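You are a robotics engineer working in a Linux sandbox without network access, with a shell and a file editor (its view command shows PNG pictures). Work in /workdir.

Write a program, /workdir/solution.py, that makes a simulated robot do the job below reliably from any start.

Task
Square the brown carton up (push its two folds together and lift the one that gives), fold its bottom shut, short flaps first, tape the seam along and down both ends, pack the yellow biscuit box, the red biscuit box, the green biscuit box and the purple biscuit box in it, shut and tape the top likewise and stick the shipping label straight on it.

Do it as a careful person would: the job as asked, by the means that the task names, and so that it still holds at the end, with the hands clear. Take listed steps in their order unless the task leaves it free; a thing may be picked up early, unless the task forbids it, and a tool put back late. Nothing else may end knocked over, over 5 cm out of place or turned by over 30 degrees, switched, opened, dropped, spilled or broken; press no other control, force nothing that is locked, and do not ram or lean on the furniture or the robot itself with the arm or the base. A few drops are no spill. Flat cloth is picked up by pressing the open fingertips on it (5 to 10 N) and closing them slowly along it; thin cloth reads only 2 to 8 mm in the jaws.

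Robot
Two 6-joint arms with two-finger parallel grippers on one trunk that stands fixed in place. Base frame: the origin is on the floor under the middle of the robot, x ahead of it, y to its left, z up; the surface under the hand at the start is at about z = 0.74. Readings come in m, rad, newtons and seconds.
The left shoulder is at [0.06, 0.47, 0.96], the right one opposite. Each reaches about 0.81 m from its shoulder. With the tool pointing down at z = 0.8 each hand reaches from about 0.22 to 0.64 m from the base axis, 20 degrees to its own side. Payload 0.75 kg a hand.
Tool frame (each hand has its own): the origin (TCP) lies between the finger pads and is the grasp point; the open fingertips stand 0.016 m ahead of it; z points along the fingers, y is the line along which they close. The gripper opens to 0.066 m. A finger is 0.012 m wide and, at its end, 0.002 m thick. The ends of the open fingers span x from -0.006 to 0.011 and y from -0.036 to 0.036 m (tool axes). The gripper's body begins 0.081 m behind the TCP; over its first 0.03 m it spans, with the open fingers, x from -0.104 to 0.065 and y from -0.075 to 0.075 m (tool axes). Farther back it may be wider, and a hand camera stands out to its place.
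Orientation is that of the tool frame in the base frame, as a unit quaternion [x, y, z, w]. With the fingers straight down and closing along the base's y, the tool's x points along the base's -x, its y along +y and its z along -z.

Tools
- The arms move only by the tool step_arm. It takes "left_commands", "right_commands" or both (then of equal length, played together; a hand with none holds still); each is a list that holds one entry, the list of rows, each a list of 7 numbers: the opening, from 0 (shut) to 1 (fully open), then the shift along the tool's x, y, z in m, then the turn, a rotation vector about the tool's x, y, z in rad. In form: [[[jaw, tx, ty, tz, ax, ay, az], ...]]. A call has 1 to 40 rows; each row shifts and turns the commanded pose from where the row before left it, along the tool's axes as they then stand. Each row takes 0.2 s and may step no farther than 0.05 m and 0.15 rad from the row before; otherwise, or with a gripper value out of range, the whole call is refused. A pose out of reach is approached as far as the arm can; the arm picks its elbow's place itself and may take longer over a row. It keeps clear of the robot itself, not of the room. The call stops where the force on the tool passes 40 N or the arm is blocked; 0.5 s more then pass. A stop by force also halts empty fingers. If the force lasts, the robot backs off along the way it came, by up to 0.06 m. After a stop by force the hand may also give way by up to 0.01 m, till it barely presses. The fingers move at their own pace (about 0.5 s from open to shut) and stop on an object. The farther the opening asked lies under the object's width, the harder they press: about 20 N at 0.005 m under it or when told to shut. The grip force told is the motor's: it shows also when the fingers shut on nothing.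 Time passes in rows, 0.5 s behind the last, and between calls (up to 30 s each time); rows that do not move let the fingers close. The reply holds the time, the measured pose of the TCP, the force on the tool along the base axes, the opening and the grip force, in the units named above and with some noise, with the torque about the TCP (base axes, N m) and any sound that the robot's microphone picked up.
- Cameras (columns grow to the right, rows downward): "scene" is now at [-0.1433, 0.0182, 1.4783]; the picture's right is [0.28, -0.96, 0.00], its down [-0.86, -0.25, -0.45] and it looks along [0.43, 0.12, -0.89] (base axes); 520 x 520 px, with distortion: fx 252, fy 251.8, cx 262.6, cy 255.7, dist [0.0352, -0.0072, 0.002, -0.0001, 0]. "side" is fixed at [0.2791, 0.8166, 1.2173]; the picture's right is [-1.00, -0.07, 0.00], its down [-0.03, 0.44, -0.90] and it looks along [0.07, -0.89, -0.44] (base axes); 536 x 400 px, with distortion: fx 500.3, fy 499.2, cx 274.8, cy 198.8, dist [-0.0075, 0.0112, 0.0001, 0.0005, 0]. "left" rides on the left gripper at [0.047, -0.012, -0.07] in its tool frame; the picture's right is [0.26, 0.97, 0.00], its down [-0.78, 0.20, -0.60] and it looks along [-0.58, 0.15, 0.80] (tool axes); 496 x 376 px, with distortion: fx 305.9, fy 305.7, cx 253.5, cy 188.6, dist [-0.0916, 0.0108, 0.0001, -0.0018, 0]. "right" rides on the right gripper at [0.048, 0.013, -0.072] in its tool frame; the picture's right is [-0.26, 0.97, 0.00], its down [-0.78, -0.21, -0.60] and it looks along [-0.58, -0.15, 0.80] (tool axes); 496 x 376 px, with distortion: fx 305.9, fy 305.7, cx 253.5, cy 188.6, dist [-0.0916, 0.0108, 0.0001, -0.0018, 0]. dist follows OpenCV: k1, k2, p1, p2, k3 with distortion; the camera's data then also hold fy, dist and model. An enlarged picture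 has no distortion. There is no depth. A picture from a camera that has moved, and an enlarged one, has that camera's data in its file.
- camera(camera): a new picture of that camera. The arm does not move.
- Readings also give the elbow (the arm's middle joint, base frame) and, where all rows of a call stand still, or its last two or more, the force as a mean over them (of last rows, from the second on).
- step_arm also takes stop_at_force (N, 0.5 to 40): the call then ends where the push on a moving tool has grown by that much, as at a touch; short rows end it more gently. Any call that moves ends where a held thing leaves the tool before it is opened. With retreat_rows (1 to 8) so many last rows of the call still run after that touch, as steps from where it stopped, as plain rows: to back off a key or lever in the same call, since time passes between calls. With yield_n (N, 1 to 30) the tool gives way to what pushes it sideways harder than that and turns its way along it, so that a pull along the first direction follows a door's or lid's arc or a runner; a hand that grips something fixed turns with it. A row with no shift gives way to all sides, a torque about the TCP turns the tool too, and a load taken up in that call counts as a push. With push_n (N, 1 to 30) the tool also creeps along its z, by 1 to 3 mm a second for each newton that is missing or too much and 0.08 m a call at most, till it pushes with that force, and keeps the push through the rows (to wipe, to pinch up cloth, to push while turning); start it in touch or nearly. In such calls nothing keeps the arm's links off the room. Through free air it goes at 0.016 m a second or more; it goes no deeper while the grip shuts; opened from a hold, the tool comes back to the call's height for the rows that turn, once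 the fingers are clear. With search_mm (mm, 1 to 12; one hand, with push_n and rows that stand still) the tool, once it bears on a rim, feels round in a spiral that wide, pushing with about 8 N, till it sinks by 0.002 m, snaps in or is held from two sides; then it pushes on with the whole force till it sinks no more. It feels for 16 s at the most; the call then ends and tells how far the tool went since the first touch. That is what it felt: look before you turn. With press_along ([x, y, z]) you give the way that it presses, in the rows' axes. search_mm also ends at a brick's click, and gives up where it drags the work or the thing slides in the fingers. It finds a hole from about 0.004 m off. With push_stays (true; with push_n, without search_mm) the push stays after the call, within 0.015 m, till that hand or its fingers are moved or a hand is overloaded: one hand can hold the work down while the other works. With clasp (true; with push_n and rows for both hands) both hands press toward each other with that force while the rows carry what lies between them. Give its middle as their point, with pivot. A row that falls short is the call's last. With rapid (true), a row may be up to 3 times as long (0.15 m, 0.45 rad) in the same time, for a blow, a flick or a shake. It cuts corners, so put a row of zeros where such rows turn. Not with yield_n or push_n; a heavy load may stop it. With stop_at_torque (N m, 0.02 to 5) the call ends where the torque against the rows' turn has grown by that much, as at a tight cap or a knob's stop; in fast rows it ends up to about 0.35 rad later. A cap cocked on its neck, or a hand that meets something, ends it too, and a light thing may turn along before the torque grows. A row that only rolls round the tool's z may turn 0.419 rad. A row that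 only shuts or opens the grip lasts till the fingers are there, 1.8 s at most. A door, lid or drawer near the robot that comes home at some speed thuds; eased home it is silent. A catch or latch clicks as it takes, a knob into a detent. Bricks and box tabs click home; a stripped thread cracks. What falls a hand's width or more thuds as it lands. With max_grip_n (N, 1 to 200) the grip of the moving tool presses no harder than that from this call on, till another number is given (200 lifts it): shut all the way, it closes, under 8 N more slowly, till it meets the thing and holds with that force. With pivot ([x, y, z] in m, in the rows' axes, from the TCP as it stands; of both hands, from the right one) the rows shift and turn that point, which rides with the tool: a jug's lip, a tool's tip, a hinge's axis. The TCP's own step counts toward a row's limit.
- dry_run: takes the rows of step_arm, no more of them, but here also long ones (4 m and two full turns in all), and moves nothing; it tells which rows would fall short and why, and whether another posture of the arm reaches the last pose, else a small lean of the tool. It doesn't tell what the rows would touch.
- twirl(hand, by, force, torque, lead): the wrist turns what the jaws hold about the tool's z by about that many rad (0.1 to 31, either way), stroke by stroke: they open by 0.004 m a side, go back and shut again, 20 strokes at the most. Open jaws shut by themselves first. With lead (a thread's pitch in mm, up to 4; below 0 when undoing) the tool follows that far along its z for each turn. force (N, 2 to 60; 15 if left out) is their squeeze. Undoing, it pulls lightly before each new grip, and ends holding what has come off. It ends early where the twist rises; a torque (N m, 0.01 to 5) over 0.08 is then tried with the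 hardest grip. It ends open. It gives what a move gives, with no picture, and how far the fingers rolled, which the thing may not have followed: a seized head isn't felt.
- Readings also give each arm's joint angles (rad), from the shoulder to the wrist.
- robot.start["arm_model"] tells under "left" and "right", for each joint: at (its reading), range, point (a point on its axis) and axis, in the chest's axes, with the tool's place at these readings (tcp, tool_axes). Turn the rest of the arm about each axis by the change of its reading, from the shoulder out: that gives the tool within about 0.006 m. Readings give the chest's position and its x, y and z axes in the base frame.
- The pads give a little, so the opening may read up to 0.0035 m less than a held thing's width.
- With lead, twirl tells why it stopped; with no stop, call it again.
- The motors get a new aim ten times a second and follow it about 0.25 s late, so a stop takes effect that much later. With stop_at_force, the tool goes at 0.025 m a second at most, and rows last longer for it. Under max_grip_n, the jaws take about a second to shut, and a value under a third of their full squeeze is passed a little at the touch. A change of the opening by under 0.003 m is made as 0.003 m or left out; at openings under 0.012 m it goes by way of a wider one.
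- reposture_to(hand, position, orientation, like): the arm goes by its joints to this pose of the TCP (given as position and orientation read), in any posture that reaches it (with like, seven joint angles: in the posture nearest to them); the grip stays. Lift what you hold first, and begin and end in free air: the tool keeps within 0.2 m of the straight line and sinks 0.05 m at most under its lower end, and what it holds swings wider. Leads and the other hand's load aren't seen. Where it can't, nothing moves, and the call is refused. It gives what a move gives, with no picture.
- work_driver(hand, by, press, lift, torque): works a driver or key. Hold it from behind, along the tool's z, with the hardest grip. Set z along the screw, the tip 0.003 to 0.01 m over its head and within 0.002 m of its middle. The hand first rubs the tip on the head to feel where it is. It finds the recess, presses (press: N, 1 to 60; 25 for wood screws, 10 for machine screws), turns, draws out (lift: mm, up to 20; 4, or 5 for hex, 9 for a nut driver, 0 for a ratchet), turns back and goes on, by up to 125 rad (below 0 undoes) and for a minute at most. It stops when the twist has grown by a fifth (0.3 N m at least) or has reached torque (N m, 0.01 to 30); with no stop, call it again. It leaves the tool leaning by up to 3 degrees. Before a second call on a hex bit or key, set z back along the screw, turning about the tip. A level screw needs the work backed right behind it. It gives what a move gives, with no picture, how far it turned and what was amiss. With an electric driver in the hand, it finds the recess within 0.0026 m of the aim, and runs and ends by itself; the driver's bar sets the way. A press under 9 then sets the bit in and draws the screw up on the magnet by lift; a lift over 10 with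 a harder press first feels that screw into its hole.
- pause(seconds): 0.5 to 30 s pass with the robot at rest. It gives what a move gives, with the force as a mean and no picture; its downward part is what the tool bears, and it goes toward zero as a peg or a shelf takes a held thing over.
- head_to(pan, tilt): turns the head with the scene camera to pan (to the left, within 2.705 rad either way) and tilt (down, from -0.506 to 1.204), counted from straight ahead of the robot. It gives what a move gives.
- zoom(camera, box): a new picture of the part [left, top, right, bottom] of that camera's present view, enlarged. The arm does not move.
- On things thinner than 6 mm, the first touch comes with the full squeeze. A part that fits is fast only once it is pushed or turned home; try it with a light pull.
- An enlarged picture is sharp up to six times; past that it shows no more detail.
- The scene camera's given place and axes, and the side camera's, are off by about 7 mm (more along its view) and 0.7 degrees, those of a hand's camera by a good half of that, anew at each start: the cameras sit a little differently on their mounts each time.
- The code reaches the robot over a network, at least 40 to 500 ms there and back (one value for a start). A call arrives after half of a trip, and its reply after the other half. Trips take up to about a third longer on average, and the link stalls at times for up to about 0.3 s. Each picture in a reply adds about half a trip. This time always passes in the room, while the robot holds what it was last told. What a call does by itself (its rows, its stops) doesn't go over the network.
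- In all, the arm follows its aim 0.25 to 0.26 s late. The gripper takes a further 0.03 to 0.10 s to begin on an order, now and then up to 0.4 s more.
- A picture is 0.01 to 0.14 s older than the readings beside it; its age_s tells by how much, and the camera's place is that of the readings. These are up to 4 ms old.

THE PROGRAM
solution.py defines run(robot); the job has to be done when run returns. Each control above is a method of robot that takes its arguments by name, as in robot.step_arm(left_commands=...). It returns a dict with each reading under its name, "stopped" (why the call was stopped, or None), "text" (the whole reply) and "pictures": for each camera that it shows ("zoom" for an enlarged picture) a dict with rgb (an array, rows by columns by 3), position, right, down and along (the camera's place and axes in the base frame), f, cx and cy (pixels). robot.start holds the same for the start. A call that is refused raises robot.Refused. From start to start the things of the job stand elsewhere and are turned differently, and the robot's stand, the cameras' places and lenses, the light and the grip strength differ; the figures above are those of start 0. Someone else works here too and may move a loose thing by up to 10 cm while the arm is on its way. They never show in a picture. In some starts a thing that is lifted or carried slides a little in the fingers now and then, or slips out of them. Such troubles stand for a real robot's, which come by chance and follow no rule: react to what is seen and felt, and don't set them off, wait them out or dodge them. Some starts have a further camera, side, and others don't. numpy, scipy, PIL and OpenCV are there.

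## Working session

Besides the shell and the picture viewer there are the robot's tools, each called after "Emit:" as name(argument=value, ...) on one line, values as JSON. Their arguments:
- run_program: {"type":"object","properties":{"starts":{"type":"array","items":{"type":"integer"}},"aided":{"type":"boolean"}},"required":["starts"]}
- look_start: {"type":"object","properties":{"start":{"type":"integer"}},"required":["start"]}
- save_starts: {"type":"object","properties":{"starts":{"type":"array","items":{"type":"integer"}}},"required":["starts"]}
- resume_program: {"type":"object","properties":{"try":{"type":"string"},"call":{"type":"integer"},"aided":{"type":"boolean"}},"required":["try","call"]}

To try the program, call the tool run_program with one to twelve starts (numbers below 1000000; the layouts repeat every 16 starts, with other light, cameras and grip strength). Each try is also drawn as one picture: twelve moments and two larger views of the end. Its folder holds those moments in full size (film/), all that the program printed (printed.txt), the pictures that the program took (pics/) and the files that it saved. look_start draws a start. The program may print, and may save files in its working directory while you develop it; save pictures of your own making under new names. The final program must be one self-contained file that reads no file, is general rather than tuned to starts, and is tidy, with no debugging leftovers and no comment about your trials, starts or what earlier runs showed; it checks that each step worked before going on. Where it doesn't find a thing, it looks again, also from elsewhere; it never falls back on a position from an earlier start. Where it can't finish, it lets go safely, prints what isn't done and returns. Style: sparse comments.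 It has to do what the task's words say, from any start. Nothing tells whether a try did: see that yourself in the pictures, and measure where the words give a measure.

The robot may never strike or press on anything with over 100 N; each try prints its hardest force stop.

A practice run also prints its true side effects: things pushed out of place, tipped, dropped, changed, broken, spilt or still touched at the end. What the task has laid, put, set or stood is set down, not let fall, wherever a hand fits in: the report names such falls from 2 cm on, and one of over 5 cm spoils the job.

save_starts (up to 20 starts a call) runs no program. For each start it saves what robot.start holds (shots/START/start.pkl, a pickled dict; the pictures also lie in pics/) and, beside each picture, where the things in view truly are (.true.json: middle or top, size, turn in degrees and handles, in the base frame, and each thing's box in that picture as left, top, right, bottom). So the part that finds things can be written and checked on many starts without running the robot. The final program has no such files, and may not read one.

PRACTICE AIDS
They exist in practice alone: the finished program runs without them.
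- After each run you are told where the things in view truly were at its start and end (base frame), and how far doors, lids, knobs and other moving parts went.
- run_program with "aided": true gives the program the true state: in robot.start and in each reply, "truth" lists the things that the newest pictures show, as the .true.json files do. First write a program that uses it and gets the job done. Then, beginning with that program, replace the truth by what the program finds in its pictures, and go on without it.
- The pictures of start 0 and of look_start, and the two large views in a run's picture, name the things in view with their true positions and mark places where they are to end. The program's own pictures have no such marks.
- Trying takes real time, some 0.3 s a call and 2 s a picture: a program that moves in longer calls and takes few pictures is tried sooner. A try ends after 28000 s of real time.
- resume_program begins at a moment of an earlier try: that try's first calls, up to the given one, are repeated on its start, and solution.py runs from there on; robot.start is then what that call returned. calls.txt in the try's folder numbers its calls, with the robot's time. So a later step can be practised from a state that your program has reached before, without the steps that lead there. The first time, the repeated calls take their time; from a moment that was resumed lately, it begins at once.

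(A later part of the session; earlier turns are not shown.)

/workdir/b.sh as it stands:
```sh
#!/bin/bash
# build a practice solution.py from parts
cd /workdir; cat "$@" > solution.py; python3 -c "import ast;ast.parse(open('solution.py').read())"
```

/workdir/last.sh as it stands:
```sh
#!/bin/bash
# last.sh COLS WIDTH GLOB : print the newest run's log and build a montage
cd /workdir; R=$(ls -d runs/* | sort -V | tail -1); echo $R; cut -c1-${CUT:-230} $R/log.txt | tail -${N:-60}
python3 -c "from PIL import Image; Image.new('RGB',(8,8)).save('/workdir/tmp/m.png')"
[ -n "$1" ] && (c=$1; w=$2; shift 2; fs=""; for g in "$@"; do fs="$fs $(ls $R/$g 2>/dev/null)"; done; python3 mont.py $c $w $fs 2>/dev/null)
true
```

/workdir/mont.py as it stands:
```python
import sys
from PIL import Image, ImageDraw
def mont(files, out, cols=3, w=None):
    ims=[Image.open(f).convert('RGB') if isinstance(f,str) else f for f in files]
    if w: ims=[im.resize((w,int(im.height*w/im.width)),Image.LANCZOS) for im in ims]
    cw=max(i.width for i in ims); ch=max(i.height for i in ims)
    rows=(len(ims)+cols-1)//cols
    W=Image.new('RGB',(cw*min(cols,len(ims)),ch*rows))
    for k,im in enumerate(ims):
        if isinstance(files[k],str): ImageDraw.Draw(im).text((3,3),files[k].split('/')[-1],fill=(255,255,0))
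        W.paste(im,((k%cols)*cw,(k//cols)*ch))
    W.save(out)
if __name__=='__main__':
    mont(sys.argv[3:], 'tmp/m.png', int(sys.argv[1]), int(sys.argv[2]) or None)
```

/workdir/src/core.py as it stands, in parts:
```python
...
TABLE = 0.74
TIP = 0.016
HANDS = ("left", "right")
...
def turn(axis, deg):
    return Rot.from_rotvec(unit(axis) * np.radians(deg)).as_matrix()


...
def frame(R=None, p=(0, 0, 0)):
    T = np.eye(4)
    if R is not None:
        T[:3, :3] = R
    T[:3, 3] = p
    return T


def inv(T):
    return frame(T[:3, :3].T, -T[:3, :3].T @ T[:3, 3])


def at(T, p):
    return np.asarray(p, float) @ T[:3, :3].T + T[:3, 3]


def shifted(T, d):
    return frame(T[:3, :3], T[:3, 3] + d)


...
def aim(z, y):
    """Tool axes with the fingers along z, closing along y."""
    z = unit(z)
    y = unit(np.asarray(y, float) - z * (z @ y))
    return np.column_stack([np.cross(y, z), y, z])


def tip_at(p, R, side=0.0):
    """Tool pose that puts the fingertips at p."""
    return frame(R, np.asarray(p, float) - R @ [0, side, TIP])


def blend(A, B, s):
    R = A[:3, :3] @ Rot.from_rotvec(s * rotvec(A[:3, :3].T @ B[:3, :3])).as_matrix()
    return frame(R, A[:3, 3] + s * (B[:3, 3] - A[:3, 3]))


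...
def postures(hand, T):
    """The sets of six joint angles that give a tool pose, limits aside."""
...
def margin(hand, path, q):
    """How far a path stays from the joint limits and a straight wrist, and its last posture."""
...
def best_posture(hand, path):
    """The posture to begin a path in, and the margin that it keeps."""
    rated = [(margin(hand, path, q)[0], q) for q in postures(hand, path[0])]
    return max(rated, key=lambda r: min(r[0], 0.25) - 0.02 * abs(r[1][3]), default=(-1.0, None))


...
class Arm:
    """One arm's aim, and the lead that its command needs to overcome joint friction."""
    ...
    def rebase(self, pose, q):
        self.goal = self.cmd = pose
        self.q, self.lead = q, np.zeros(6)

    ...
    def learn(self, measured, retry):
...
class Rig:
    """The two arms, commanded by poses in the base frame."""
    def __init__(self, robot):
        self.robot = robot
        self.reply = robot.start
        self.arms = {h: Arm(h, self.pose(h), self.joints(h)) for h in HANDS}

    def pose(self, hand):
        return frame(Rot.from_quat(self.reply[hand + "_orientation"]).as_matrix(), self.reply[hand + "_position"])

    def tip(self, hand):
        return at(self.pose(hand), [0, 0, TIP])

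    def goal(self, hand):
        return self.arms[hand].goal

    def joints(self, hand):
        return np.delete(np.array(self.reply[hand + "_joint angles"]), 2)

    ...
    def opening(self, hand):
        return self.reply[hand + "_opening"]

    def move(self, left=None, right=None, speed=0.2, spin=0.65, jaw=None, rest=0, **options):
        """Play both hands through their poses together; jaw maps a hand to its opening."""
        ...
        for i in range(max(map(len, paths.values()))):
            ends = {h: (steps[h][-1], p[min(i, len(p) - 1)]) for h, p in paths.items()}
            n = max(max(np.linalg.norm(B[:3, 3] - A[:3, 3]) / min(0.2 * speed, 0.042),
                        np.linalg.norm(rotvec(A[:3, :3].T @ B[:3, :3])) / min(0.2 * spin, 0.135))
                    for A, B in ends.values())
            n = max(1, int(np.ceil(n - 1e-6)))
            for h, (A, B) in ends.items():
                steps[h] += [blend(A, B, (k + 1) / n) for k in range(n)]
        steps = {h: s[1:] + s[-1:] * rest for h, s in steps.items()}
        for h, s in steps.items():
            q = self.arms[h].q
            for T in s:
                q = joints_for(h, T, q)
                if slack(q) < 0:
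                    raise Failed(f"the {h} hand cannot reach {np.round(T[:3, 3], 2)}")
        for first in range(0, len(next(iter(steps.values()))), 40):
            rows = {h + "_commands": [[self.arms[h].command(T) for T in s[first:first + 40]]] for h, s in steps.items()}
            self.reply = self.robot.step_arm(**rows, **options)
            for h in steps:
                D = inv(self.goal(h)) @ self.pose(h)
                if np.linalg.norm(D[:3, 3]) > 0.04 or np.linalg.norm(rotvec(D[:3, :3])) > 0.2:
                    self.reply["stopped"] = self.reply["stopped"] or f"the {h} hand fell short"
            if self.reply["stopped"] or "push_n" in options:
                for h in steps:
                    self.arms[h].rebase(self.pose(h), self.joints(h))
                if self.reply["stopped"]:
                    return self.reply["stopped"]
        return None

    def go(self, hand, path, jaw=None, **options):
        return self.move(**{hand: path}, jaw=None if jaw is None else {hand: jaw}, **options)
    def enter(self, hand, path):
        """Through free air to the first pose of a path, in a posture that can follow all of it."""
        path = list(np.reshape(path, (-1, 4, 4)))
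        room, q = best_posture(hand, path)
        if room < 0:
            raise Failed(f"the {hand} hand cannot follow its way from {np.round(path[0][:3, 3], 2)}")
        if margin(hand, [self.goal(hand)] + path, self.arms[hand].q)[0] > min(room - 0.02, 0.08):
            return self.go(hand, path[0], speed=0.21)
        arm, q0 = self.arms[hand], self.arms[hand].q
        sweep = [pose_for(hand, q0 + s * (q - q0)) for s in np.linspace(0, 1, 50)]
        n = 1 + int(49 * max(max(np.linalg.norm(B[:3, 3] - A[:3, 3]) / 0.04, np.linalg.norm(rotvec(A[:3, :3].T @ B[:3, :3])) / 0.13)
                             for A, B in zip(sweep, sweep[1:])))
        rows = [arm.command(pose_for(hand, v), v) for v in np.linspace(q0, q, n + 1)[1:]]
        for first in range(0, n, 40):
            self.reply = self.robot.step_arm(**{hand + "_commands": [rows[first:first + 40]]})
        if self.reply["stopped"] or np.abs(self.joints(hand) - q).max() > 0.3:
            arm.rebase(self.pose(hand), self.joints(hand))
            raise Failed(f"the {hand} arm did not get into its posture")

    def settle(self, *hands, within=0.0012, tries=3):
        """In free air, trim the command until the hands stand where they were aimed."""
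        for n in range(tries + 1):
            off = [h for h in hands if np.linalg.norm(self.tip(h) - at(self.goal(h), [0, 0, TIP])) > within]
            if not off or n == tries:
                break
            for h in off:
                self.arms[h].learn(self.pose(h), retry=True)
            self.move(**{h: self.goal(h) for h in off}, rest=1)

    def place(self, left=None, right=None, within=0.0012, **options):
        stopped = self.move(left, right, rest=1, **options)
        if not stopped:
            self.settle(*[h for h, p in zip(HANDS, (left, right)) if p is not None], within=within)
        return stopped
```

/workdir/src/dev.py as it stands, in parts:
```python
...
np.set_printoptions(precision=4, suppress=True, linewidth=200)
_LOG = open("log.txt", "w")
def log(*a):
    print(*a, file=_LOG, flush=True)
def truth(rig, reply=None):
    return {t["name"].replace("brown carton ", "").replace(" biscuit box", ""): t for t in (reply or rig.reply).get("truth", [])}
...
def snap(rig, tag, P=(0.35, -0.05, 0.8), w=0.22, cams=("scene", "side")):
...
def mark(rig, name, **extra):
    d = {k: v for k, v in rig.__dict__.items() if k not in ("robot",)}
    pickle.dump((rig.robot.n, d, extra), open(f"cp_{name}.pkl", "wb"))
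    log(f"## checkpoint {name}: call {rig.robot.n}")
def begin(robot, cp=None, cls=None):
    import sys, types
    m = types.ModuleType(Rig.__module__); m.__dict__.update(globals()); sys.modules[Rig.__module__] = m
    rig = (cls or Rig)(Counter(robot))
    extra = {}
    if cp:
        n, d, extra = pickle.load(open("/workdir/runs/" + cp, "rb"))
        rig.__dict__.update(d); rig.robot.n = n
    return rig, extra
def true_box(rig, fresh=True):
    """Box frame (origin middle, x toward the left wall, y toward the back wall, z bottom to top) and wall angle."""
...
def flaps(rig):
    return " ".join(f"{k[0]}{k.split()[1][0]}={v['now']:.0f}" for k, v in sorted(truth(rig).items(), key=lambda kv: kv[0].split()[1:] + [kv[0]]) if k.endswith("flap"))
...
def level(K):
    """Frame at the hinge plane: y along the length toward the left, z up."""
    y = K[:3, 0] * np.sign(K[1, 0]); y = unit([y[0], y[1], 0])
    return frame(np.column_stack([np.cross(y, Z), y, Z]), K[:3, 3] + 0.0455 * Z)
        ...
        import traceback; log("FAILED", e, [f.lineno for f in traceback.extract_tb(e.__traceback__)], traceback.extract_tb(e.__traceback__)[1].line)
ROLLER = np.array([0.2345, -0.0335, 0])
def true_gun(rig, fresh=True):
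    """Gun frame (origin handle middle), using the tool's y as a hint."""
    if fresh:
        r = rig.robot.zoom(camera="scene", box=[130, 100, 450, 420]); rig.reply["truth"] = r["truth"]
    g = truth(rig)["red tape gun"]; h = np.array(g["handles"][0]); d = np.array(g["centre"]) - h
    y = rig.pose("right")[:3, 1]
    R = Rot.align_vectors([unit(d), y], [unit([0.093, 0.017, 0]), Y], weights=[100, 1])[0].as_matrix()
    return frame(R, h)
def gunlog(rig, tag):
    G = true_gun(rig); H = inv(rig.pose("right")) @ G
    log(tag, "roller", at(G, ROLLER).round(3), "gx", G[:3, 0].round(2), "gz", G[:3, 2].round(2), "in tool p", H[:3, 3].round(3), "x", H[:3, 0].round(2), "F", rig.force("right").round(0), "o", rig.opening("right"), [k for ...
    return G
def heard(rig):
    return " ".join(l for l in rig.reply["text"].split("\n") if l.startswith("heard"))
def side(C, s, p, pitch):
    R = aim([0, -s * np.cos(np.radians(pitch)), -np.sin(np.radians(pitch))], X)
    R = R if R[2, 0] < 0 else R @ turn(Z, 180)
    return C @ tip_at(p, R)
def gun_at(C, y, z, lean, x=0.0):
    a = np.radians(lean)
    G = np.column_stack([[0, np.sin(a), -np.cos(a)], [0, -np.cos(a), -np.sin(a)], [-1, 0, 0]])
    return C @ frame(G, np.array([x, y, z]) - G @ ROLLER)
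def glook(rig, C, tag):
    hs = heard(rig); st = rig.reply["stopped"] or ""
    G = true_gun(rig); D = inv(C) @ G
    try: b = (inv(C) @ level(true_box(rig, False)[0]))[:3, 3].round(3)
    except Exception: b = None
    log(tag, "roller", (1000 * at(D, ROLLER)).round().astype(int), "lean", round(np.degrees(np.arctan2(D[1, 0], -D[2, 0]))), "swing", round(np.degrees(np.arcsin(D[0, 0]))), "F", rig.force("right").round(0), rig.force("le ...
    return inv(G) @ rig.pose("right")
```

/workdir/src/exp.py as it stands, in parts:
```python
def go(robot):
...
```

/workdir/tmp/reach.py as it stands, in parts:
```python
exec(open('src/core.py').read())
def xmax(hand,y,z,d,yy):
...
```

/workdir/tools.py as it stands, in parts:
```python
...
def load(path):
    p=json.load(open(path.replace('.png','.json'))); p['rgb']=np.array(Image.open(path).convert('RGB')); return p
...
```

```bash
cd /workdir
python3 - <<'E'
s=open('src/core.py').read()
s=s.replace('''        self.arms = {h: Arm(h, self.pose(h), self.joints(h)) for h in HANDS}

    def pose(self, hand):
        return frame(Rot.from_quat(self.reply[hand + "_orientation"]).as_matrix(), self.reply[hand + "_position"])
''','''        self.bias = {h: np.zeros(3) for h in HANDS}
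        self.arms = {h: Arm(h, self.read(h), self.joints(h)) for h in HANDS}

    def read(self, hand):
        return frame(Rot.from_quat(self.reply[hand + "_orientation"]).as_matrix(), self.reply[hand + "_position"])

    def pose(self, hand):
        return shifted(self.read(hand), self.bias[hand])
''')
s=s.replace('''        return self.arms[hand].goal

''','''        return shifted(self.arms[hand].goal, self.bias[hand])

    def lag(self, hand):
        return at(self.goal(hand), [0, 0, TIP]) - self.tip(hand)

    def heard(self, sound):
        return any(line.startswith("heard") and sound in line for line in self.reply["text"].split("\\n"))

    def pause(self, seconds):
        self.reply = self.robot.pause(seconds=seconds)

''')
s=s.replace('''        steps = {h: s[1:] + s[-1:] * rest for h, s in steps.items()}''','''        steps = {h: [shifted(T, -self.bias[h]) for T in s[1:] + s[-1:] * rest] for h, s in steps.items()}''')
s=s.replace('''            if self.reply["stopped"] or "push_n" in options:
                for h in steps:
                    self.arms[h].rebase(self.pose(h), self.joints(h))
                if self.reply["stopped"]:
                    return self.reply["stopped"]
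''','''            if self.reply["stopped"]:
                for h in HANDS:
                    self.arms[h].rebase(self.read(h), self.joints(h))
                return self.reply["stopped"]
''')
s=s.replace("arm.rebase(self.pose(hand), self.joints(hand))","arm.rebase(self.read(hand), self.joints(hand))")
s=s.replace("np.linalg.norm(self.tip(h) - at(self.goal(h), [0, 0, TIP])) > within","np.linalg.norm(self.lag(h)) > within")
s=s.replace("self.arms[h].learn(self.pose(h), retry=True)","self.arms[h].learn(self.read(h), retry=True)")
open('src/core.py','w').write(s)
E
cat > src/job.py <<'E'


# The carton: half its inner length and width, the height of its walls and of its flaps.
LONG, WIDE, WALL, FLAP = 0.1, 0.067, 0.091, 0.068
SIGNS = (("left", 1), ("right", -1))
DOWN = aim(-Z, Y)
PARK = {"left": frame(DOWN, [0.24, 0.36, 1.0]), "right": frame(DOWN, [0.24, -0.38, 1.0])}
ROLLER = np.array([0.2345, -0.0335, 0])
NOSE = np.array([0.243, 0, -0.029])
GRIP = 0.015


def sin(deg):
    return np.sin(np.radians(deg))


def cos(deg):
    return np.cos(np.radians(deg))


def flat(x, y, z, yaw):
    return frame(turn(Z, yaw), [x, y, z])


def yaw_of(T):
    return np.degrees(np.arctan2(T[1, 0], T[0, 0]))


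def leaning(outward, forward=0.0):
    """Fingers down and closing along y, the wrist leant to the left and toward the robot."""
    return turn(Y, -forward) @ turn(X, -outward) @ DOWN


def inward(s, pitch):
    """Fingers pointing in from the left (s = 1) or right end, closing across, the camera block on top."""
    return aim([0, -s * cos(pitch), -sin(pitch)], -s * X)


def upright(R):
    return R if R[2, 0] < 0 else R @ turn(Z, 180)


def gun_at(C, y, z, lean, x=0.0):
    """The gun travelling toward the carton's right end with its roller's middle at (x, y, z)."""
    G = np.column_stack([[0, -sin(lean), -cos(lean)], [0, cos(lean), -sin(lean)], X])
    return C @ frame(G, np.array([x, y, z]) - G @ ROLLER)


class Job:
    def __init__(self, rig, sight):
        self.rig, self.sight = rig, sight

    def both(self, pose, *steps, **options):
        """Play pose(s, *step) with the left hand (s = 1) and the right."""
        return self.rig.move(*[[pose(s, *np.atleast_1d(step)) for step in steps] for _, s in SIGNS], **options)

    def enter_both(self, pose, *steps):
        for hand, s in SIGNS:
            self.rig.enter(hand, [pose(s, *np.atleast_1d(step)) for step in steps])

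    def jaws(self, width, rest=1):
        self.rig.move(jaw={h: width for h in HANDS}, rest=rest)

    def park(self, *hands):
        for hand in hands or HANDS:
            self.rig.enter(hand, PARK[hand])

    def crack_open(self, F, heights):
        """Push the two folds together with the outer fingertips and lift the right one."""
        rig = self.rig
        folds = {1: LONG, -1: -LONG - 2 * WIDE}

        def fold(s, push, left_z, right_z):
            return F @ tip_at([0, folds[s] - s * push, left_z if s > 0 else right_z], leaning(14 * s), 0.033 * s)

        self.jaws(1.0, rest=0)
        self.enter_both(fold, (-0.012, 0.1, 0.1), (-0.012, 0, 0))
        self.both(fold, (-0.012, 0.02, 0.02), rest=1)
        rig.settle(*HANDS, within=0.002)
        self.both(fold, (-0.012, -0.004, -0.004), speed=0.04, rest=1)
        table = [at(inv(F) @ rig.pose(h), [0, 0.033 * s, TIP])[2] for h, s in SIGNS]
        low, high = np.add(table, heights)
        self.both(fold, (-0.01, low, high), speed=0.03, rest=1)
        rig.settle(*HANDS, within=0.0007)
        for push, lift in ((0.004, 0), (0.007, 0.008), (0.01, 0.02), (0.018, 0.025), (0.026, 0.03)):
            self.both(fold, (push, low + 0.2 * push, high + lift), speed=0.03)
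            self.note(f"push {push}")
        return table

    def square(self, F):
        rig = self.rig
        table = self.crack_open(F, (0.003, 0.0077))
        travel = np.clip(at(F, [0, LONG, 0])[1] + 0.02, 0.02, 0.09)

        def stop(angle, lean, jaw, push=0.008):
            y = LONG - travel * (1 - cos(angle)) - push
            return F @ tip_at([0, y, table[0] + 0.002], leaning(lean, 20 * (1 - jaw)), 0.033 * jaw)

        def notch(angle, push=0.014):
            y = -LONG - travel * (1 - cos(min(angle, 90))) - 2 * WIDE * cos(angle) + push
            return F @ tip_at([0, y, table[1] + 0.004 + 2 * WIDE * sin(angle)], leaning(-14), -0.033)

        rig.move(stop(20, 28, 1.0, 0.012), notch(20), speed=0.03, rest=1)
        self.note("20")
        for jaw in (0.75, 0.5, 0.25, 0.0):
            rig.move(stop(20, 32, jaw), jaw={"left": jaw}, rest=1)
        self.note("shut")
        for angles in ((30, 45), (60, 75), (82, 88)):
            rig.move([stop(a, max(32, a - 42), 0) for a in angles], [notch(a) for a in angles], speed=0.05, rest=1)
            self.note(f"{angles}")
        rig.move(right=notch(88, 0.008), speed=0.05)
        away = rig.goal("left")
        rig.move(left=[shifted(away, F[:3, :3] @ d) for d in ([0, 0.02, 0.03], [0, 0.04, 0.12], [-0.03, 0.12, 0.2])], speed=0.12)
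        self.note("away")
        rig.move(right=[notch(a, 0.006) for a in (95, 102, 110, 120, 130)], speed=0.05, rest=1)
        self.note("over")
        rig.pause(4)
        rig.move(right=[shifted(rig.goal("right"), F[:3, :3] @ d) for d in ([0, -0.01, 0.06], [0, -0.12, 0.12])], speed=0.08)
        self.park()
        return F @ frame(np.column_stack([Y, Z, X]), [0, -travel, WIDE + 0.003])

    def stand(self, K, C):
        """Take the lying tube by its short bottom flaps and stand it bottom up."""
        rig = self.rig
        end = C @ frame(np.column_stack([Y, X, -Z]), [0, 0, -WALL / 2])
        R = aim([0, -sin(42), cos(42)], X)
        R = R if R[1, 0] < 0 else R @ turn(Z, 180)

        def pinch(s, share, back=0.0, up=0.0):
            T = blend(K, end, share)
            if up:
                T[2, 3] = TABLE + up + (WALL / 2 + FLAP) * sin(90 * share) + 0.07 * cos(90 * share) + 0.02 * sin(180 * share)
            return T @ tip_at(np.array([s * (LONG + 0.0015), 0.02, -0.09]) - back * R[:, 2], R)

        way = [(v, 0, 0.012) for v in np.linspace(0, 1, 12)] + [(1,)]
        self.jaws(0.7, rest=0)
        self.enter_both(pinch, (0, 0.06, 0.07), (0, 0.05), (0,), *way, (1, 0.05))
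        self.both(pinch, (0, 0.05), rest=1)
        rig.settle(*HANDS, within=0.002)
        self.both(pinch, (0,), speed=0.06, rest=1)
        self.jaws(0, rest=2)
        self.note("pinched")
        self.both(pinch, *way[:-1], speed=0.1)
        self.both(pinch, (1,), speed=0.04, rest=1)
        self.jaws(0.6, rest=2)
        self.both(pinch, (1, 0.06), speed=0.12)

    def short_flaps(self, C):
        """Fold both short flaps far in and hold them until their creases have set."""
        def finger(s, angle, r=0.05, up=0.0):
            p = [0, s * (LONG + 0.0015 - r * sin(angle)), r * cos(angle) - 0.0035 + up]
            return C @ tip_at(p, leaning(12.5 * s, 8))

        self.jaws(0, rest=0)
        self.enter_both(finger, (-30, 0.06, 0.06), (-30, 0.06), (90,), (146,))
        self.both(finger, (-30, 0.06), rest=1)
        self.rig.settle(*HANDS, within=0.002)
        self.both(finger, (0, 0.054), 30, 55, 80, 100, 120, 140, 150, speed=0.08, rest=1)
        self.note("short over")
        self.rig.pause(30)
        self.rig.pause(20)
        self.both(finger, 120, 100, 80, 55, (55, 0.05, 0.07), speed=0.1)

    def long_flaps(self, C, start, far, rest, goal=None):
        """Pinch the long flaps at opposite ends, slide the carton to goal and bend them to far."""
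        goal = C if goal is None else goal

        def pinch(s, angle, share=1.0, back=0.0, up=0.0):
            R = upright(inward(s, 31.5))
            T = shifted(blend(C, goal, share), up * Z) @ frame(turn(Y, -s * angle), [s * WIDE, 0, 0])
            return T @ tip_at(np.array([s * 0.0015, s * 0.08, 0.045]) - back * R[:, 2], R)

        slide = [(start, v, 0, 0.004) for v in np.linspace(0, 1, 5)] + [start]
        bend = list(np.linspace(start, far, 9))
        ease = list(np.linspace(far, rest, 4))
        self.jaws(0.6, rest=0)
        self.enter_both(pinch, (start, 0, 0.06, 0.04), (start, 0, 0.05), (start, 0), *slide, *bend, *ease, (rest, 1, 0.05))
        self.both(pinch, (start, 0, 0.05), rest=1)
        self.rig.settle(*HANDS, within=0.002)
        self.both(pinch, (start, 0), speed=0.08, rest=1)
        self.jaws(0, rest=2)
        self.note("pinched")
        if goal is not C:
            self.both(pinch, *slide, speed=0.08, spin=0.3, rest=1)
            self.note("slid")
        self.both(pinch, *bend, spin=0.4, rest=1)
        self.note("bent")
        self.rig.pause(25)
        self.both(pinch, *ease, spin=0.4, rest=1)
        self.jaws(0.4)
        self.both(pinch, (rest, 1, 0.05), (rest, 1, 0.06, 0.05), speed=0.1)

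    def press_shut(self, C):
        """Press both long flaps flat with the left hand's open fingers."""
        rig = self.rig
        path = [C @ tip_at([0, y, z], upright(inward(1, 35))) for y, z in ((0.1, 0.09), (0.04, 0.065), (0.04, 0), (0.04, -0.024))]
        rig.move(jaw={"left": 1.0})
        rig.enter("left", path)
        rig.place(left=path[1], within=0.002)
        rig.go("left", path[2], speed=0.05)
        rig.move(jaw={"left": 0.65}, rest=1)
        rig.go("left", path[3], speed=0.05, rest=1)
        self.note("pressed")

    def gun_way(self, G):
        """From the grip on the lying gun up an arc about its nose."""
        grip = tip_at([GRIP - 0.004, 0, -0.005], leaning(0, 8))[:3, 3]
        return [G @ frame(leaning(0, 8 - a / 7), NOSE + turn(Y, a) @ (grip - NOSE)) for a in (0, 10, 20, 30, 40, 50)]

    def take_gun(self, G):
        """Lift the gun so that it hangs from the fingers, and swing it to their near side."""
        rig = self.rig
        way = self.gun_way(G)
        rig.move(jaw={"right": 0.7})
        rig.enter("right", [shifted(way[0], 0.12 * Z)] + way)
        rig.place(right=shifted(way[0], 0.04 * Z), within=0.002)
        rig.place(right=way[0], speed=0.08)
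        rig.go("right", way[0], jaw=0, rest=2)
        self.note("gripped")
        rig.go("right", way, speed=0.08)
        high = [way[-1][0, 3] - 0.08, way[-1][1, 3], 1.06]
        rig.go("right", [frame(G[:3, :3] @ DOWN, high)], speed=0.08, rest=2)
        self.note("hanging")
        rig.go("right", [frame(G[:3, :3] @ leaning(0, a), high) for a in (25, 50, 25)], spin=0.4, rest=2)
        self.note("swung")

    def return_gun(self, G):
        rig = self.rig
        way = self.gun_way(G)
        high = [way[-1][0, 3] - 0.04, way[-1][1, 3], 1.06]
        rig.go("right", [frame(G[:3, :3] @ leaning(0, a), high) for a in (25, 0, -15)], speed=0.1, spin=0.4, rest=2)
        self.note("swung back")
        rig.go("right", [shifted(way[-1], 0.03 * Z)] + way[::-1], speed=0.08, rest=1)
        self.note("laid")
        rig.move(jaw={"right": 0.8}, rest=1)
        rig.go("right", shifted(rig.goal("right"), 0.13 * Z))
E
python3 - <<'E'
s=open('/workdir/src/dev.py').read()
i=s.index('ROLLER = np.array'); j=s.index('def true_gun')
s=s[:i]+s[j:]
i=s.index('def gunlog')
s=s[:i]+'''def heard(rig):
    return " ".join(l for l in rig.reply["text"].split("\\n") if l.startswith("heard"))
class TrueSight:
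    def __init__(self, rig): self.rig = rig
    def fresh(self):
        r = self.rig.robot.zoom(camera="scene", box=[100, 80, 460, 440]); self.rig.reply["truth"] = r["truth"]; return truth(self.rig)
    def flat_carton(self):
        c = self.fresh()["brown carton"]; return flat(*c["centre"][:2], TABLE, c["yaw"] + 90)
    def tube(self, guess):
        self.fresh(); return true_box(self.rig, False)[0]
    def standing(self, guess):
        self.fresh(); return level(true_box(self.rig, False)[0])
    def gun(self):
        g = self.fresh()["red tape gun"]; return flat(*g["handles"][0], g["yaw"])
    def held_gun(self, guess=None):
        self.fresh(); return true_gun(self.rig, False)
class DevJob(Job):
    C = None; watch = True
    def note(self, tag):
        rig = self.rig; hs = heard(rig); st = rig.reply["stopped"] or ""
        out = [f"{rig.robot.n} {tag}: lag"] + [(1000 * rig.lag(h)).round().astype(int) for h in HANDS] + ["o", *[round(1000 * rig.opening(h), 1) for h in HANDS]]
        if self.watch:
            t = self.sight.fresh()
            try:
                K, th = true_box(rig, False); out += [f"box {K[:3, 3].round(3)} yaw {yaw_of(level(K)):.0f} z{K[:3, 2].round(2)} th {th}", flaps(rig)]
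            except Exception: pass
            if "red tape gun" in t and t["red tape gun"]["centre"][2] > 0.78:
                G = true_gun(rig, False); H = inv(rig.pose("right")) @ G
                out += ["psi", round(np.degrees(np.arctan2(H[0, 0], H[2, 0]))), "pry", round(np.degrees(np.arcsin(H[1, 0])))]
                if self.C is not None:
                    D = inv(self.C) @ G
                    out += ["roller", (1000 * at(D, ROLLER)).round().astype(int), "lean", round(np.degrees(np.arctan2(-D[1, 0], -D[2, 0])))]
        log(*out, st, hs)
def job_at(robot, cp=None):
    rig, e = begin(robot, cp)
    if not cp: rig.reply = rig.robot.head_to(pan=-0.08, tilt=0.95)
    return DevJob(rig, TrueSight(rig)), rig, e
'''
open('/workdir/src/dev.py','w').write(s)
E
cat > tmp/ld.py <<'E'
import pickle,sys,types
src=''.join(open(f'/workdir/src/{n}.py').read() for n in ('core','room','job'))+open('/workdir/src/dev.py').read().replace('open("log.txt", "w")','sys.stdout')
m=types.ModuleType('<run_path>'); m.sys=sys; exec(src,m.__dict__); sys.modules['<run_path>']=m
globals().update({k:v for k,v in m.__dict__.items() if not k.startswith('__')})
np.set_printoptions(precision=3,suppress=True,linewidth=200)
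def cp(n): return pickle.load(open('/workdir/runs/'+n,'rb'))
class Fake:
    """Ideal robot for offline reach checks."""
    class Refused(Exception): pass
    def __init__(self, start):
        self.start=dict(start); self.s=dict(start); self.s['stopped']=None; self.s['text']=''; self.n=0; self.rows=0; self.rig=None; self.trace=[]
    def step_arm(self, **kw):
        self.n+=1; self.rows+=max(len(v[0]) for k,v in kw.items() if k.endswith('commands'))
        for h in HANDS:
            a=self.rig.arms[h]; self.s[h+'_position']=a.goal[:3,3]; self.s[h+'_orientation']=Rot.from_matrix(a.goal[:3,:3]).as_quat(); self.s[h+'_joint angles']=np.insert(a.q,2,0)
        return dict(self.s)
    def pause(self,**k): return dict(self.s)
def fake(start=3):
    r=Fake(pickle.load(open(f'/workdir/shots/{start}/start.pkl','rb'))); rig=Rig(r); r.rig=rig
    j=Job(rig,None); j.note=lambda tag: None
    return j,rig
E
cat > tmp/f1.py <<'E'
exec(open('tmp/ld.py').read())
j,rig=fake()
def show(t): print(t,rig.robot.n,rig.robot.rows,rig.joints('left').round(1),rig.joints('right').round(1))
j.park(); F=flat(0.33,0.002,TABLE,0); K=j.square(F); show('sq')
C=flat(0.31,-0.04,TABLE+WALL+FLAP,0); j.stand(K,C); show('stand')
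j.short_flaps(C); show('short')
D=flat(0.315,-0.07,TABLE+WALL+FLAP,28); j.long_flaps(C,0,86,45,D); show('long')
j.park('right'); j.press_shut(D); show('press')
G=flat(0.29,-0.344,0.769,0); j.take_gun(G); show('gun'); j.return_gun(G)
E
python3 tmp/f1.py 2>&1 | tail -20
```

```text
sq 27 130 [ 0.5 -0.5  2.2  0.   1.4  0.5] [ 0.5 -0.5  2.3  0.   1.4  0.5]
Traceback (most recent call last):
  File "/workdir/tmp/f1.py", line 5, in <module>
    C=flat(0.31,-0.04,TABLE+WALL+FLAP,0); j.stand(K,C); show('stand')
                                          ~~~~~~~^^^^^
  File "<string>", line 497, in stand
  File "<string>", line 419, in enter_both
  File "<string>", line 287, in enter
<run_path>.Failed: the left hand cannot follow its way from [0.18 0.01 0.95]
```

```bash
cd /workdir; cat >> tmp/ld.py <<'E'
def explain(hand,path):
    for q in postures(hand,path[0]):
        out=[]
        for A,B in zip(path[:1]+path,path):
            m,q2=margin(hand,[A,B],q); out.append(f"{m:.2f}"); q=q2
            if m<0: out.append(str(q.round(2))+str(B[:3,3].round(3))); 
            if m<=-1: break
        print(hand,*out)
_enter=Rig.enter
def enter(self,hand,path):
    try: return _enter(self,hand,path)
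    except Failed: explain(hand,list(np.reshape(path,(-1,4,4)))); raise
Rig.enter=enter
E
python3 tmp/f1.py 2>&1 | grep -v "^ \|Traceback"; head -8 runs/024_start3/log.txt | cut -c1-200
```

```text
sq 27 130 [ 0.5 -0.5  2.2  0.   1.4  0.5] [ 0.5 -0.5  2.3  0.   1.4  0.5]
left 0.60 0.56 0.57 0.57 0.49 0.49 0.50 0.52 0.52 0.53 0.51 0.38 0.26 0.14 0.01 0.01 -1.00 [0.78 0.98 0.49 0.59 2.15 0.98][0.374 0.062 0.993]
left 0.50 0.50 0.57 0.57 0.49 0.49 0.34 0.17 0.03 -0.10 [ 1.1   0.44  1.14  3.16 -1.56 -2.04][0.276 0.04  1.001] -0.23 [ 1.02  0.51  1.02  3.28 -1.69 -2.11][0.288 0.044 1.006] -0.34 [ 0.95  0.6   0.9   3.4  -1.82 -2.15][0.301 0.048 1.005] -0.45 [ 0.89  0.7   0.77  3.51 -1.94 -2.17][0.314 0.053 0.998] -0.57 [ 0.83  0.83  0.63  3.62 -2.06 -2.17][0.328 0.057 0.985] -0.70 [ 0.78  1.    0.42  3.76 -2.19 -2.12][0.341 0.062 0.967] -0.70 [ 0.78  0.98  0.49  3.74 -2.15 -2.16][0.341 0.062 0.955] -1.00 [ 0.78  0.98  0.49  3.74 -2.15 -2.16][0.374 0.062 0.993]
<run_path>.Failed: the left hand cannot follow its way from [0.18 0.01 0.95]
0 [0.31  0.264 0.972] [ 0.34  -0.004  0.909] [ 0. -1. -1.] [ 1.  2. -3.] box [0.337 0.012 0.811] x[0.07 1.   0.  ] z[ 1.   -0.07  0.  ] th 80.7 bb=-0 lb=-0 rb=-0 bt=-0 lt=1 rt=-0 
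(np.float64(0.0594286177074439), array([ 1.6014,  0.0953,  2.0705, -0.9456,  1.1619,  2.013 ]))
[ 1.6    0.087  2.084 -0.955  1.15   2.016]
(np.float64(0.19265854480147038), array([ 1.6326,  0.28  ,  1.8053, -0.8653,  1.3239,  2.0485]))
[ 1.63   0.288  1.803 -0.88   1.323  2.061]
near [0.218 0.122 0.862] [ 0.203 -0.081  0.862] [-1. -1.  3.] [ 0.  9. -4.] box [0.337 0.012 0.81 ] x[0.07 1.   0.  ] z[ 1.   -0.07  0.  ] th 80.7 bb=-0 fb=1 lb=-0 rb=-0 lt=1 rt=-0 
in [0.254 0.118 0.831] [ 0.24  -0.083  0.831] [-2.  6.  4.] [-2.  2.  2.] box [0.339 0.011 0.81 ] x[0.06 1.   0.  ] z[ 1.   -0.06 -0.  ] th 80.5 bb=-0 fb=1 lb=-0 rb=-0 lt=1 rt=-0 
grip t=75.4 l tip [0.2525 0.1119 0.8319] err mm [-2.  -7.1  1.2] deg [-0.5 -0.1 -1.6] F [1.  1.9 1.1] o 0.0027 24.9 
```

```bash
cd /workdir; python3 - <<'E'
s=open('src/job.py').read()
s=s.replace("R = aim([0, -sin(42), cos(42)], X)","R = aim([0, -sin(47), cos(47)], X)")
s=s.replace("[s * (LONG + 0.0015), 0.02, -0.09]","[s * (LONG + 0.0015), 0.003, -0.091]")
s=s.replace("*way, (1, 0.05))","*way, (1, 0, 0.06))").replace("self.both(pinch, (1, 0.06), speed=0.12)","self.both(pinch, (1, 0, 0.06), speed=0.12)")
open('src/job.py','w').write(s)
E
sed -i 's/C=flat(0.31,-0.04,/C=flat(0.30,-0.02,/' tmp/f1.py; python3 tmp/f1.py 2>&1 | grep -v "^ \|Traceback"
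```

```text
sq 27 130 [ 0.5 -0.5  2.2  0.   1.4  0.5] [ 0.5 -0.5  2.3  0.   1.4  0.5]
left 0.60 0.56 0.57 0.57 0.49 0.50 0.51 0.52 0.53 0.53 0.53 0.42 0.32 0.22 0.13 0.13 -0.00 [0.77 0.82 0.66 0.68 2.2  1.03][0.315 0.082 1.015]
left 0.55 0.55 0.57 0.57 0.49 0.43 0.25 0.09 -0.05 [ 1.17  0.37  1.33  3.11 -1.42 -1.97][0.249 0.044 0.977] -0.18 [ 1.09  0.41  1.24  3.24 -1.54 -2.06][0.258 0.051 0.99 ] -0.30 [ 1.01  0.46  1.15  3.35 -1.66 -2.12][0.268 0.057 0.997] -0.41 [ 0.94  0.53  1.06  3.46 -1.78 -2.17][0.279 0.063 0.998] -0.51 [ 0.88  0.61  0.98  3.57 -1.88 -2.2 ][0.291 0.069 0.993] -0.61 [ 0.82  0.7   0.91  3.66 -1.98 -2.22][0.303 0.075 0.983] -0.71 [ 0.77  0.81  0.83  3.76 -2.07 -2.23][0.315 0.082 0.967] -0.71 [ 0.77  0.82  0.86  3.75 -2.04 -2.25][0.315 0.082 0.955] -0.77 [ 0.77  0.82  0.66  3.82 -2.2  -2.11][0.315 0.082 1.015]
<run_path>.Failed: the left hand cannot follow its way from [0.19 0.01 0.94]
```

```bash
cd /workdir; python3 - <<'E'
s=open('src/job.py').read()
s=s.replace("*way, (1, 0, 0.06))","*way)").replace("        self.both(pinch, (1, 0, 0.06), speed=0.12)\n","        self.both(lambda s, up, tilt: C @ tip_at([0, s * LONG, up], leaning(0, tilt)), (0.07, -35), (0.11, -10), speed=0.12)\n")
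s+='''
    def hold_aside(self, C):
        """Pin the carton down by its near edge, clear of the seam."""
        rig = self.rig
        R = upright(turn(Z, 55) @ inward(1, 33))
        path = [C @ tip_at([-0.054, 0.03, z], R) for z in (0.04, -0.03)]
        rig.go("left", shifted(rig.goal("left"), 0.065 * Z), speed=0.1)
        rig.move(jaw={"left": 0})
        rig.enter("left", path)
        rig.go("left", path[1], speed=0.05, rest=1)
        self.note("pinned")

    def grip_on_gun(self):
        return inv(self.sight.held_gun()) @ self.rig.pose("right")

    def roll(self, C, H, *steps, **options):
        self.rig.go("right", [gun_at(C, *step) @ H for step in steps], **{"speed": 0.04, "rest": 1, **options})
        self.note(f"{steps[-1]}")

    def tack(self, C):
        H = self.grip_on_gun()
        self.roll(C, H, (-0.16, 0.06, -12), (-0.06, 0.045, -12), speed=0.1)
        H = self.grip_on_gun()
        self.roll(C, H, (-0.045, 0.002, -10))
        self.roll(C, H, (-0.075, 0.002, -10))
        self.roll(C, H, (-0.08, 0.04, -12), (-0.15, 0.08, -20), speed=0.08)
'''
open('src/job.py','w').write(s)
E
cat >> tmp/f1.py <<'E'
j.take_gun(G)
R = aim([cos(25), 0, sin(25)], Y); H=frame(R, np.array([GRIP, 0, 0]) - R @ [0.004, 0, 0.012]); j.grip_on_gun=lambda:H
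j.tack(D); show('tack'); j.hold_aside(D); show('aside')
j.roll(D,H,(0,0.05,-10),(0.14,0.04,-8),(0.14,-0.04,-8),(0.07,-0.04,-8),(0.07,0.01,-8),(0.08,0.002,0),(-0.1,0.002,-10),(-0.13,0.02,-50),(-0.13,-0.01,-65),(-0.09,-0.04,-65),(-0.21,-0.03,-50)); show('tape')
E
python3 tmp/f1.py 2>&1 | grep -v "^ \|Traceback"
```

```text
sq 27 130 [ 0.5 -0.5  2.2  0.   1.4  0.5] [ 0.5 -0.5  2.3  0.   1.4  0.5]
stand 37 193 [1.  0.4 1.1 0.1 1.7 1. ] [0.9 0.3 1.3 0.1 1.7 0.9]
short 43 229 [ 1.1  0.3  1.4 -0.   1.2  1.1] [ 1.   0.2  1.6 -0.   1.2  1. ]
long 54 335 [ 1.4 -0.   2.2  1.4 -0.7 -1.9] [ 0.3  0.5  1.4  1.   1.9 -1.3]
left 0.00 -0.02 [ 1.16  0.21  1.89 -0.66  0.1   0.7 ][ 0.29  -0.023  0.973] -0.16 [ 1.16  0.34  1.96 -2.66  0.13  2.7 ][ 0.29  -0.023  0.908] 0.01
left 0.00 -0.02 [ 1.16  0.21  1.89  2.48 -0.1  -2.44][ 0.29  -0.023  0.973] -0.16 [ 1.16  0.34  1.96  0.48 -0.13 -0.44][ 0.29  -0.023  0.908] 0.01
<run_path>.Failed: the left hand cannot follow its way from [0.26 0.03 1.  ]
```

```bash
cd /workdir; python3 - <<'E'
s=open('src/job.py').read()
s=s.replace('''        path = [C @ tip_at([0, y, z], upright(inward(1, 35))) for y, z in ((0.1, 0.09), (0.04, 0.065), (0.04, 0), (0.04, -0.024))]
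''','''        path = easiest("left", [[C @ tip_at([0, 0.04, z], upright(turn(Z, yaw) @ inward(1, pitch))) for z in (0.085, 0.06, 0, -0.024)]
                                for yaw, pitch in ((0, 35), (0, 28), (8, 28), (12, 25), (18, 25), (-15, 25))])
''')
s=s.replace('''class Job:''','''def easiest(hand, paths, enough=0.13):
    """The first path that keeps enough margin, or else the one that keeps most."""
    return max(paths, key=lambda path: min(best_posture(hand, path)[0], enough))


class Job:''')
s=s.replace('''        R = upright(turn(Z, 55) @ inward(1, 33))
        path = [C @ tip_at([-0.054, 0.03, z], R) for z in (0.04, -0.03)]
''','''        path = easiest("left", [[C @ tip_at([-0.054, 0.03, z], upright(turn(Z, yaw) @ inward(1, 33))) for z in (0.04, -0.03)]
                                for yaw in (55, 48, 40)])
''')
open('src/job.py','w').write(s)
E
python3 tmp/f1.py 2>&1 | grep -v "^ \|Traceback"
```

```text
sq 27 130 [ 0.5 -0.5  2.2  0.   1.4  0.5] [ 0.5 -0.5  2.3  0.   1.4  0.5]
stand 37 193 [1.  0.4 1.1 0.1 1.7 1. ] [0.9 0.3 1.3 0.1 1.7 0.9]
short 43 229 [ 1.1  0.3  1.4 -0.   1.2  1.1] [ 1.   0.2  1.6 -0.   1.2  1. ]
long 54 335 [ 1.4 -0.   2.2  1.4 -0.7 -1.9] [ 0.3  0.5  1.4  1.   1.9 -1.3]
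press 61 372 [ 1.2  0.4  2.   0.6 -0.4 -0.4] [ 0.5 -0.5  2.3 -0.   1.4  0.5]
gun 69 433 [ 1.2  0.4  2.   0.6 -0.4 -0.4] [ 0.6 -0.4  2.1 -0.3  1.2  0.7]
tack 85 577 [ 1.2  0.4  2.   0.6 -0.4 -0.4] [ 0.4 -0.   1.2  0.4  1.5  0.1]
aside 89 597 [ 1.5  0.8  1.3  2.  -1.2 -1.2] [ 0.4 -0.   1.2  0.4  1.5  0.1]
<run_path>.Failed: the right hand cannot reach [0.26 0.03 1.18]
```

```bash
cd /workdir; sed -i 's/(0,0.05,-10),(0.14,0.04,-8),(0.14,-0.04,-8),(0.07,-0.04,-8),(0.07,0.01,-8),(0.08,0.002,0)/(0,0.04,-20),(0.135,0.035,-22),(0.135,0.0,-15),(0.135,-0.04,-8),(0.07,-0.04,3),(0.07,0.0,0),(0.08,0.002,-5)/' tmp/f1.py; python3 tmp/f1.py 2>&1 | grep -v "^ \|Traceback" | tail -1
cat > src/exp.py <<'E'
def go(robot):
    j, rig, e = job_at(robot)
    j.park()
    K = j.square(j.sight.flat_carton()); K = j.sight.tube(K); j.note("lying"); mark(rig, "lying")
    snap(rig, "park", P=(0.33, -0.03, 0.8), w=0.4, cams=("scene",))
    C = flat(0.30, -0.02, TABLE + WALL + FLAP, 0)
    j.stand(K, C); C = j.sight.standing(C); j.note("stood"); mark(rig, "stood", C=C)
    j.short_flaps(C); C = j.sight.standing(C); j.note("short"); mark(rig, "short", C=C)
    D = flat(0.315, -0.07, C[2, 3], 28)
    j.long_flaps(C, 0, 86, 45, D); D = j.sight.standing(D); j.note("long"); mark(rig, "long", C=D)
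    j.park("right"); j.press_shut(D); D = j.C = j.sight.standing(D)
    G = j.sight.gun(); j.take_gun(G); mark(rig, "gun", C=D, G=G)
    j.tack(D); snap(rig, "tack", P=(0.33, -0.1, 0.95), w=0.25)
    j.hold_aside(D); mark(rig, "aside", C=D, G=G)
    snap(rig, "aside", P=(0.33, -0.1, 0.95), w=0.25)
E
./b.sh src/core.py src/room.py src/job.py src/dev.py src/exp.py
```

```text
tape 93 737 [ 1.5  0.8  1.3  2.  -1.2 -1.2] [-0.2  0.3  1.6  0.9  1.5 -0.6]
```

Emit:
run_program(starts=[3], aided=true)

```text
start 3: the program crashed; ended at 55 s after 48 calls; force stops 1, the hardest at 40 N; side effects: none; picture: runs/051_start3/film.png
truly, at the start (base frame, m): brown carton middle [0.33, 0.002, 0.742], turned -90.0 degrees; yellow biscuit box middle [0.529, 0.051, 0.756], turned -179.0 degrees; brown carton inside top [0.29, 0.002, 0.811], turned -90.0 degrees; red biscuit box middle [0.515, -0.021, 0.756], turned -1.0 degrees; green biscuit box middle [0.515, -0.105, 0.756], turned 1.0 degrees; purple biscuit box middle [0.541, -0.204, 0.756], turned 139.0 degrees; shipping label middle [0.433, 0.2, 0.815], turned -90.0 degrees; brown carton back wall middle [0.33, -0.132, 0.75], turned to 178.0 degrees (shut 90.0, open 0.0); brown carton right wall middle [0.33, -0.165, 0.744], turned to 2.0 degrees (shut 90.0, open 0.0); brown carton back bottom flap middle [0.25, -0.132, 0.75], turned to 0.0 degrees (shut 90.0, open 0.0); brown carton back top flap middle [0.41, -0.132, 0.75], turned to 0.0 degrees (shut 90.0, open 0.0); brown carton right bottom flap middle [0.254, -0.165, 0.744], turned to -0.0 degrees (shut 90.0, open 0.0); brown carton right top flap middle [0.406, -0.165, 0.744], turned to -0.0 degrees (shut 90.0, open 0.0); brown carton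 left bottom flap middle [0.254, 0.035, 0.748], turned to 0.0 degrees (shut 90.0, open 0.0); brown carton front bottom flap middle [0.25, 0.002, 0.742], turned to 0.0 degrees (shut 90.0, open 0.0); red tape gun middle [0.383, -0.327, 0.769], turned 0.0 degrees
truly, at the end (base frame, m): brown carton middle [0.344, -0.012, 0.742], turned -94.0 degrees; yellow biscuit box middle [0.529, 0.051, 0.756], turned -179.0 degrees; brown carton inside top [0.305, -0.009, 0.811], turned -94.0 degrees; red biscuit box middle [0.515, -0.021, 0.756], turned -1.0 degrees; green biscuit box middle [0.515, -0.105, 0.756], turned 1.0 degrees; purple biscuit box middle [0.541, -0.204, 0.756], turned 139.0 degrees; shipping label middle [0.433, 0.2, 0.815], turned -90.0 degrees; chocolate tart middle [0.283, 0.337, 0.759], turned -90.0 degrees; baked pineapple tart middle [0.283, 0.395, 0.759], turned 4.0 degrees; cashew cookie middle [0.283, 0.453, 0.759], turned -90.0 degrees; cashew cookie middle [0.341, 0.337, 0.759], turned 4.0 degrees; chocolate tart middle [0.341, 0.395, 0.759], turned -43.0 degrees; baked pineapple tart middle [0.341, 0.453, 0.759], turned 51.0 degrees; red tape gun middle [0.383, -0.327, 0.769], turned 0.0 degrees; tart board middle [0.37, 0.395, 0.744], turned -90.0 degrees; cashew cookie middle [0.399, 0.337, 0.759], turned 51.0 degrees
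truly, parts that move: brown carton back wall turns from 90 (shut) to 0 (open) degrees: 178 at the start, 97.1 to 178 on the way, 146.6 at the end; brown carton right wall turns from 90 (shut) to 0 (open) degrees: 2 at the start, 2 to 82.9 on the way, 33.4 at the end; brown carton back bottom flap turns from 90 (shut) to 0 (open) degrees: 0 at the start, 0 to 0 on the way, 0 at the end; brown carton back top flap turns from 90 (shut) to 0 (open) degrees: 0 at the start, 0 to 0 on the way, 0 at the end; brown carton right bottom flap turns from 90 (shut) to 0 (open) degrees: -0 at the start, -0 to -0 on the way, -0 at the end; brown carton right top flap turns from 90 (shut) to 0 (open) degrees: -0 at the start, -0 to -0 on the way, -0 at the end; brown carton left bottom flap turns from 90 (shut) to 0 (open) degrees: 0 at the start, 0 to 0 on the way, 0 at the end; brown carton front bottom flap turns from 90 (shut) to 0 (open) degrees: 0 at the start, 0 to 0.1 on the way, 0.1 at the end
Traceback (most recent call last):
  File "solution.py", line 721, in run
    go(robot)
    ~~^^^^^^^
  File "solution.py", line 772, in go
    K = j.square(j.sight.flat_carton()); K = j.sight.tube(K); j.note("lying"); mark(rig, "lying")
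                                             ~~~~~~~~~~~~^^^
  File "solution.py", line 741, in tube
    self.fresh(); return true_box(self.rig, False)[0]
                         ~~~~~~~~^^^^^^^^^^^^^^^^^
  File "solution.py", line 706, in true_box
    R = Rot.align_vectors(B - B.mean(0), A - A.mean(0))[0].as_matrix()
        ~~~~~~~~~~~~~~~~~^^^^^^^^^^^^^^^^^^^^^^^^^^^^^^
  File "scipy/spatial/transform/_rotation.pyx", line 3560, in scipy.spatial.transform._rotation.Rotation.align_vectors
ValueError: Cannot align zero length primary vectors
```

```bash
cd /workdir; CUT=210 ./last.sh 3 500 's*.png'
```

```text
runs/051_start3
16 push 0.004: lag [ 1 -5  3] [ 1  2 -1] o 65.9 65.9 box [ 0.33  -0.067  0.746] yaw 0 z[ 1.  0. -0.] th 2.0 bb=0 lb=0 rb=-0 bt=0 lt=0 rt=-0  
18 push 0.007: lag [ 0 -7  4] [1 6 2] o 65.9 65.9 box [ 0.331 -0.068  0.749] yaw 0 z[ 1.    0.   -0.01] th 2.0 lb=0 rb=-0 bt=0 ft=0 lt=0 rt=-0  
20 push 0.01: lag [  0 -10   5] [-1  8  2] o 65.9 65.9 box [ 0.331 -0.068  0.755] yaw 0 z[ 1.    0.01 -0.  ] th 2.0 fb=0 lb=0 rb=-0 ft=0 lt=0 rt=-0  
22 push 0.018: lag [ -1 -17   7] [-3 16  5] o 65.9 65.9 box [ 0.333 -0.068  0.756] yaw 1 z[ 1.    0.01 -0.  ] th 2.0 fb=0 lb=0 rb=-0 ft=0 lt=0 rt=-0  
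24 push 0.026: lag [ -4 -24  10] [-6 25  7] o 65.9 65.9 box [ 0.335 -0.068  0.758] yaw 1 z[ 1.    0.01 -0.  ] th 3.7 fb=0 lb=0 rb=-0 ft=0 lt=0 rt=-0  
26 20: lag [ -7 -11   3] [-6 15  4] o 65.9 65.9 box [ 0.338 -0.07   0.765] yaw -1 z[ 1.   -0.01 -0.  ] th 15.6 bb=0 lb=0 rb=-0 bt=0 lt=0 rt=-0  
31 shut: lag [-12  -2  -9] [-4 15  4] o 0.0 65.9 box [ 0.339 -0.07   0.765] yaw -1 z[ 1.   -0.03 -0.  ] th 13.5 bb=0 lb=0 rb=-0 bt=0 lt=0 rt=-0  
33 (30, 45): lag [-18  -9  -9] [-4 10  1] o 0.0 65.9 box [ 0.341 -0.07   0.791] yaw -3 z[ 1.   -0.05  0.  ] th 43.8 bb=0 lb=0 rb=-0 bt=0 lt=0 rt=-0  
35 (60, 75): lag [-16 -14  -2] [-1  6 -1] o 0.0 65.9 box [ 0.34  -0.076  0.81 ] yaw -4 z[ 1.   -0.07  0.  ] th 75.3 bb=0 lb=0 rb=-0 bt=0 lt=0 rt=-0  
37 (82, 88): lag [0 0 0] [0 0 0] o 0.0 65.9 box [ 0.341 -0.08   0.811] yaw -4 z[ 1.   -0.07 -0.  ] th 82.9 bb=0 lb=0 rb=-0 bt=0 lt=0 rt=-0 stopped in row 3 (left hand): the force on the tool passed its limit at
40 away: lag [ 0 -2 -4] [-1  3  1] o 0.0 65.9 box [ 0.34  -0.068  0.781] yaw -4 z[ 1.   -0.07  0.  ] th 33.4 bb=0 lb=0 rb=-0 bt=0 rt=-0  
42 over: lag [ 0 -3 -3] [-1  5  3] o 0.0 65.9 box [ 0.34  -0.068  0.781] yaw -4 z[ 1.   -0.08  0.  ] th 33.4 bb=0 fb=0 lb=0 rb=-0 bt=0 rt=-0  
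```

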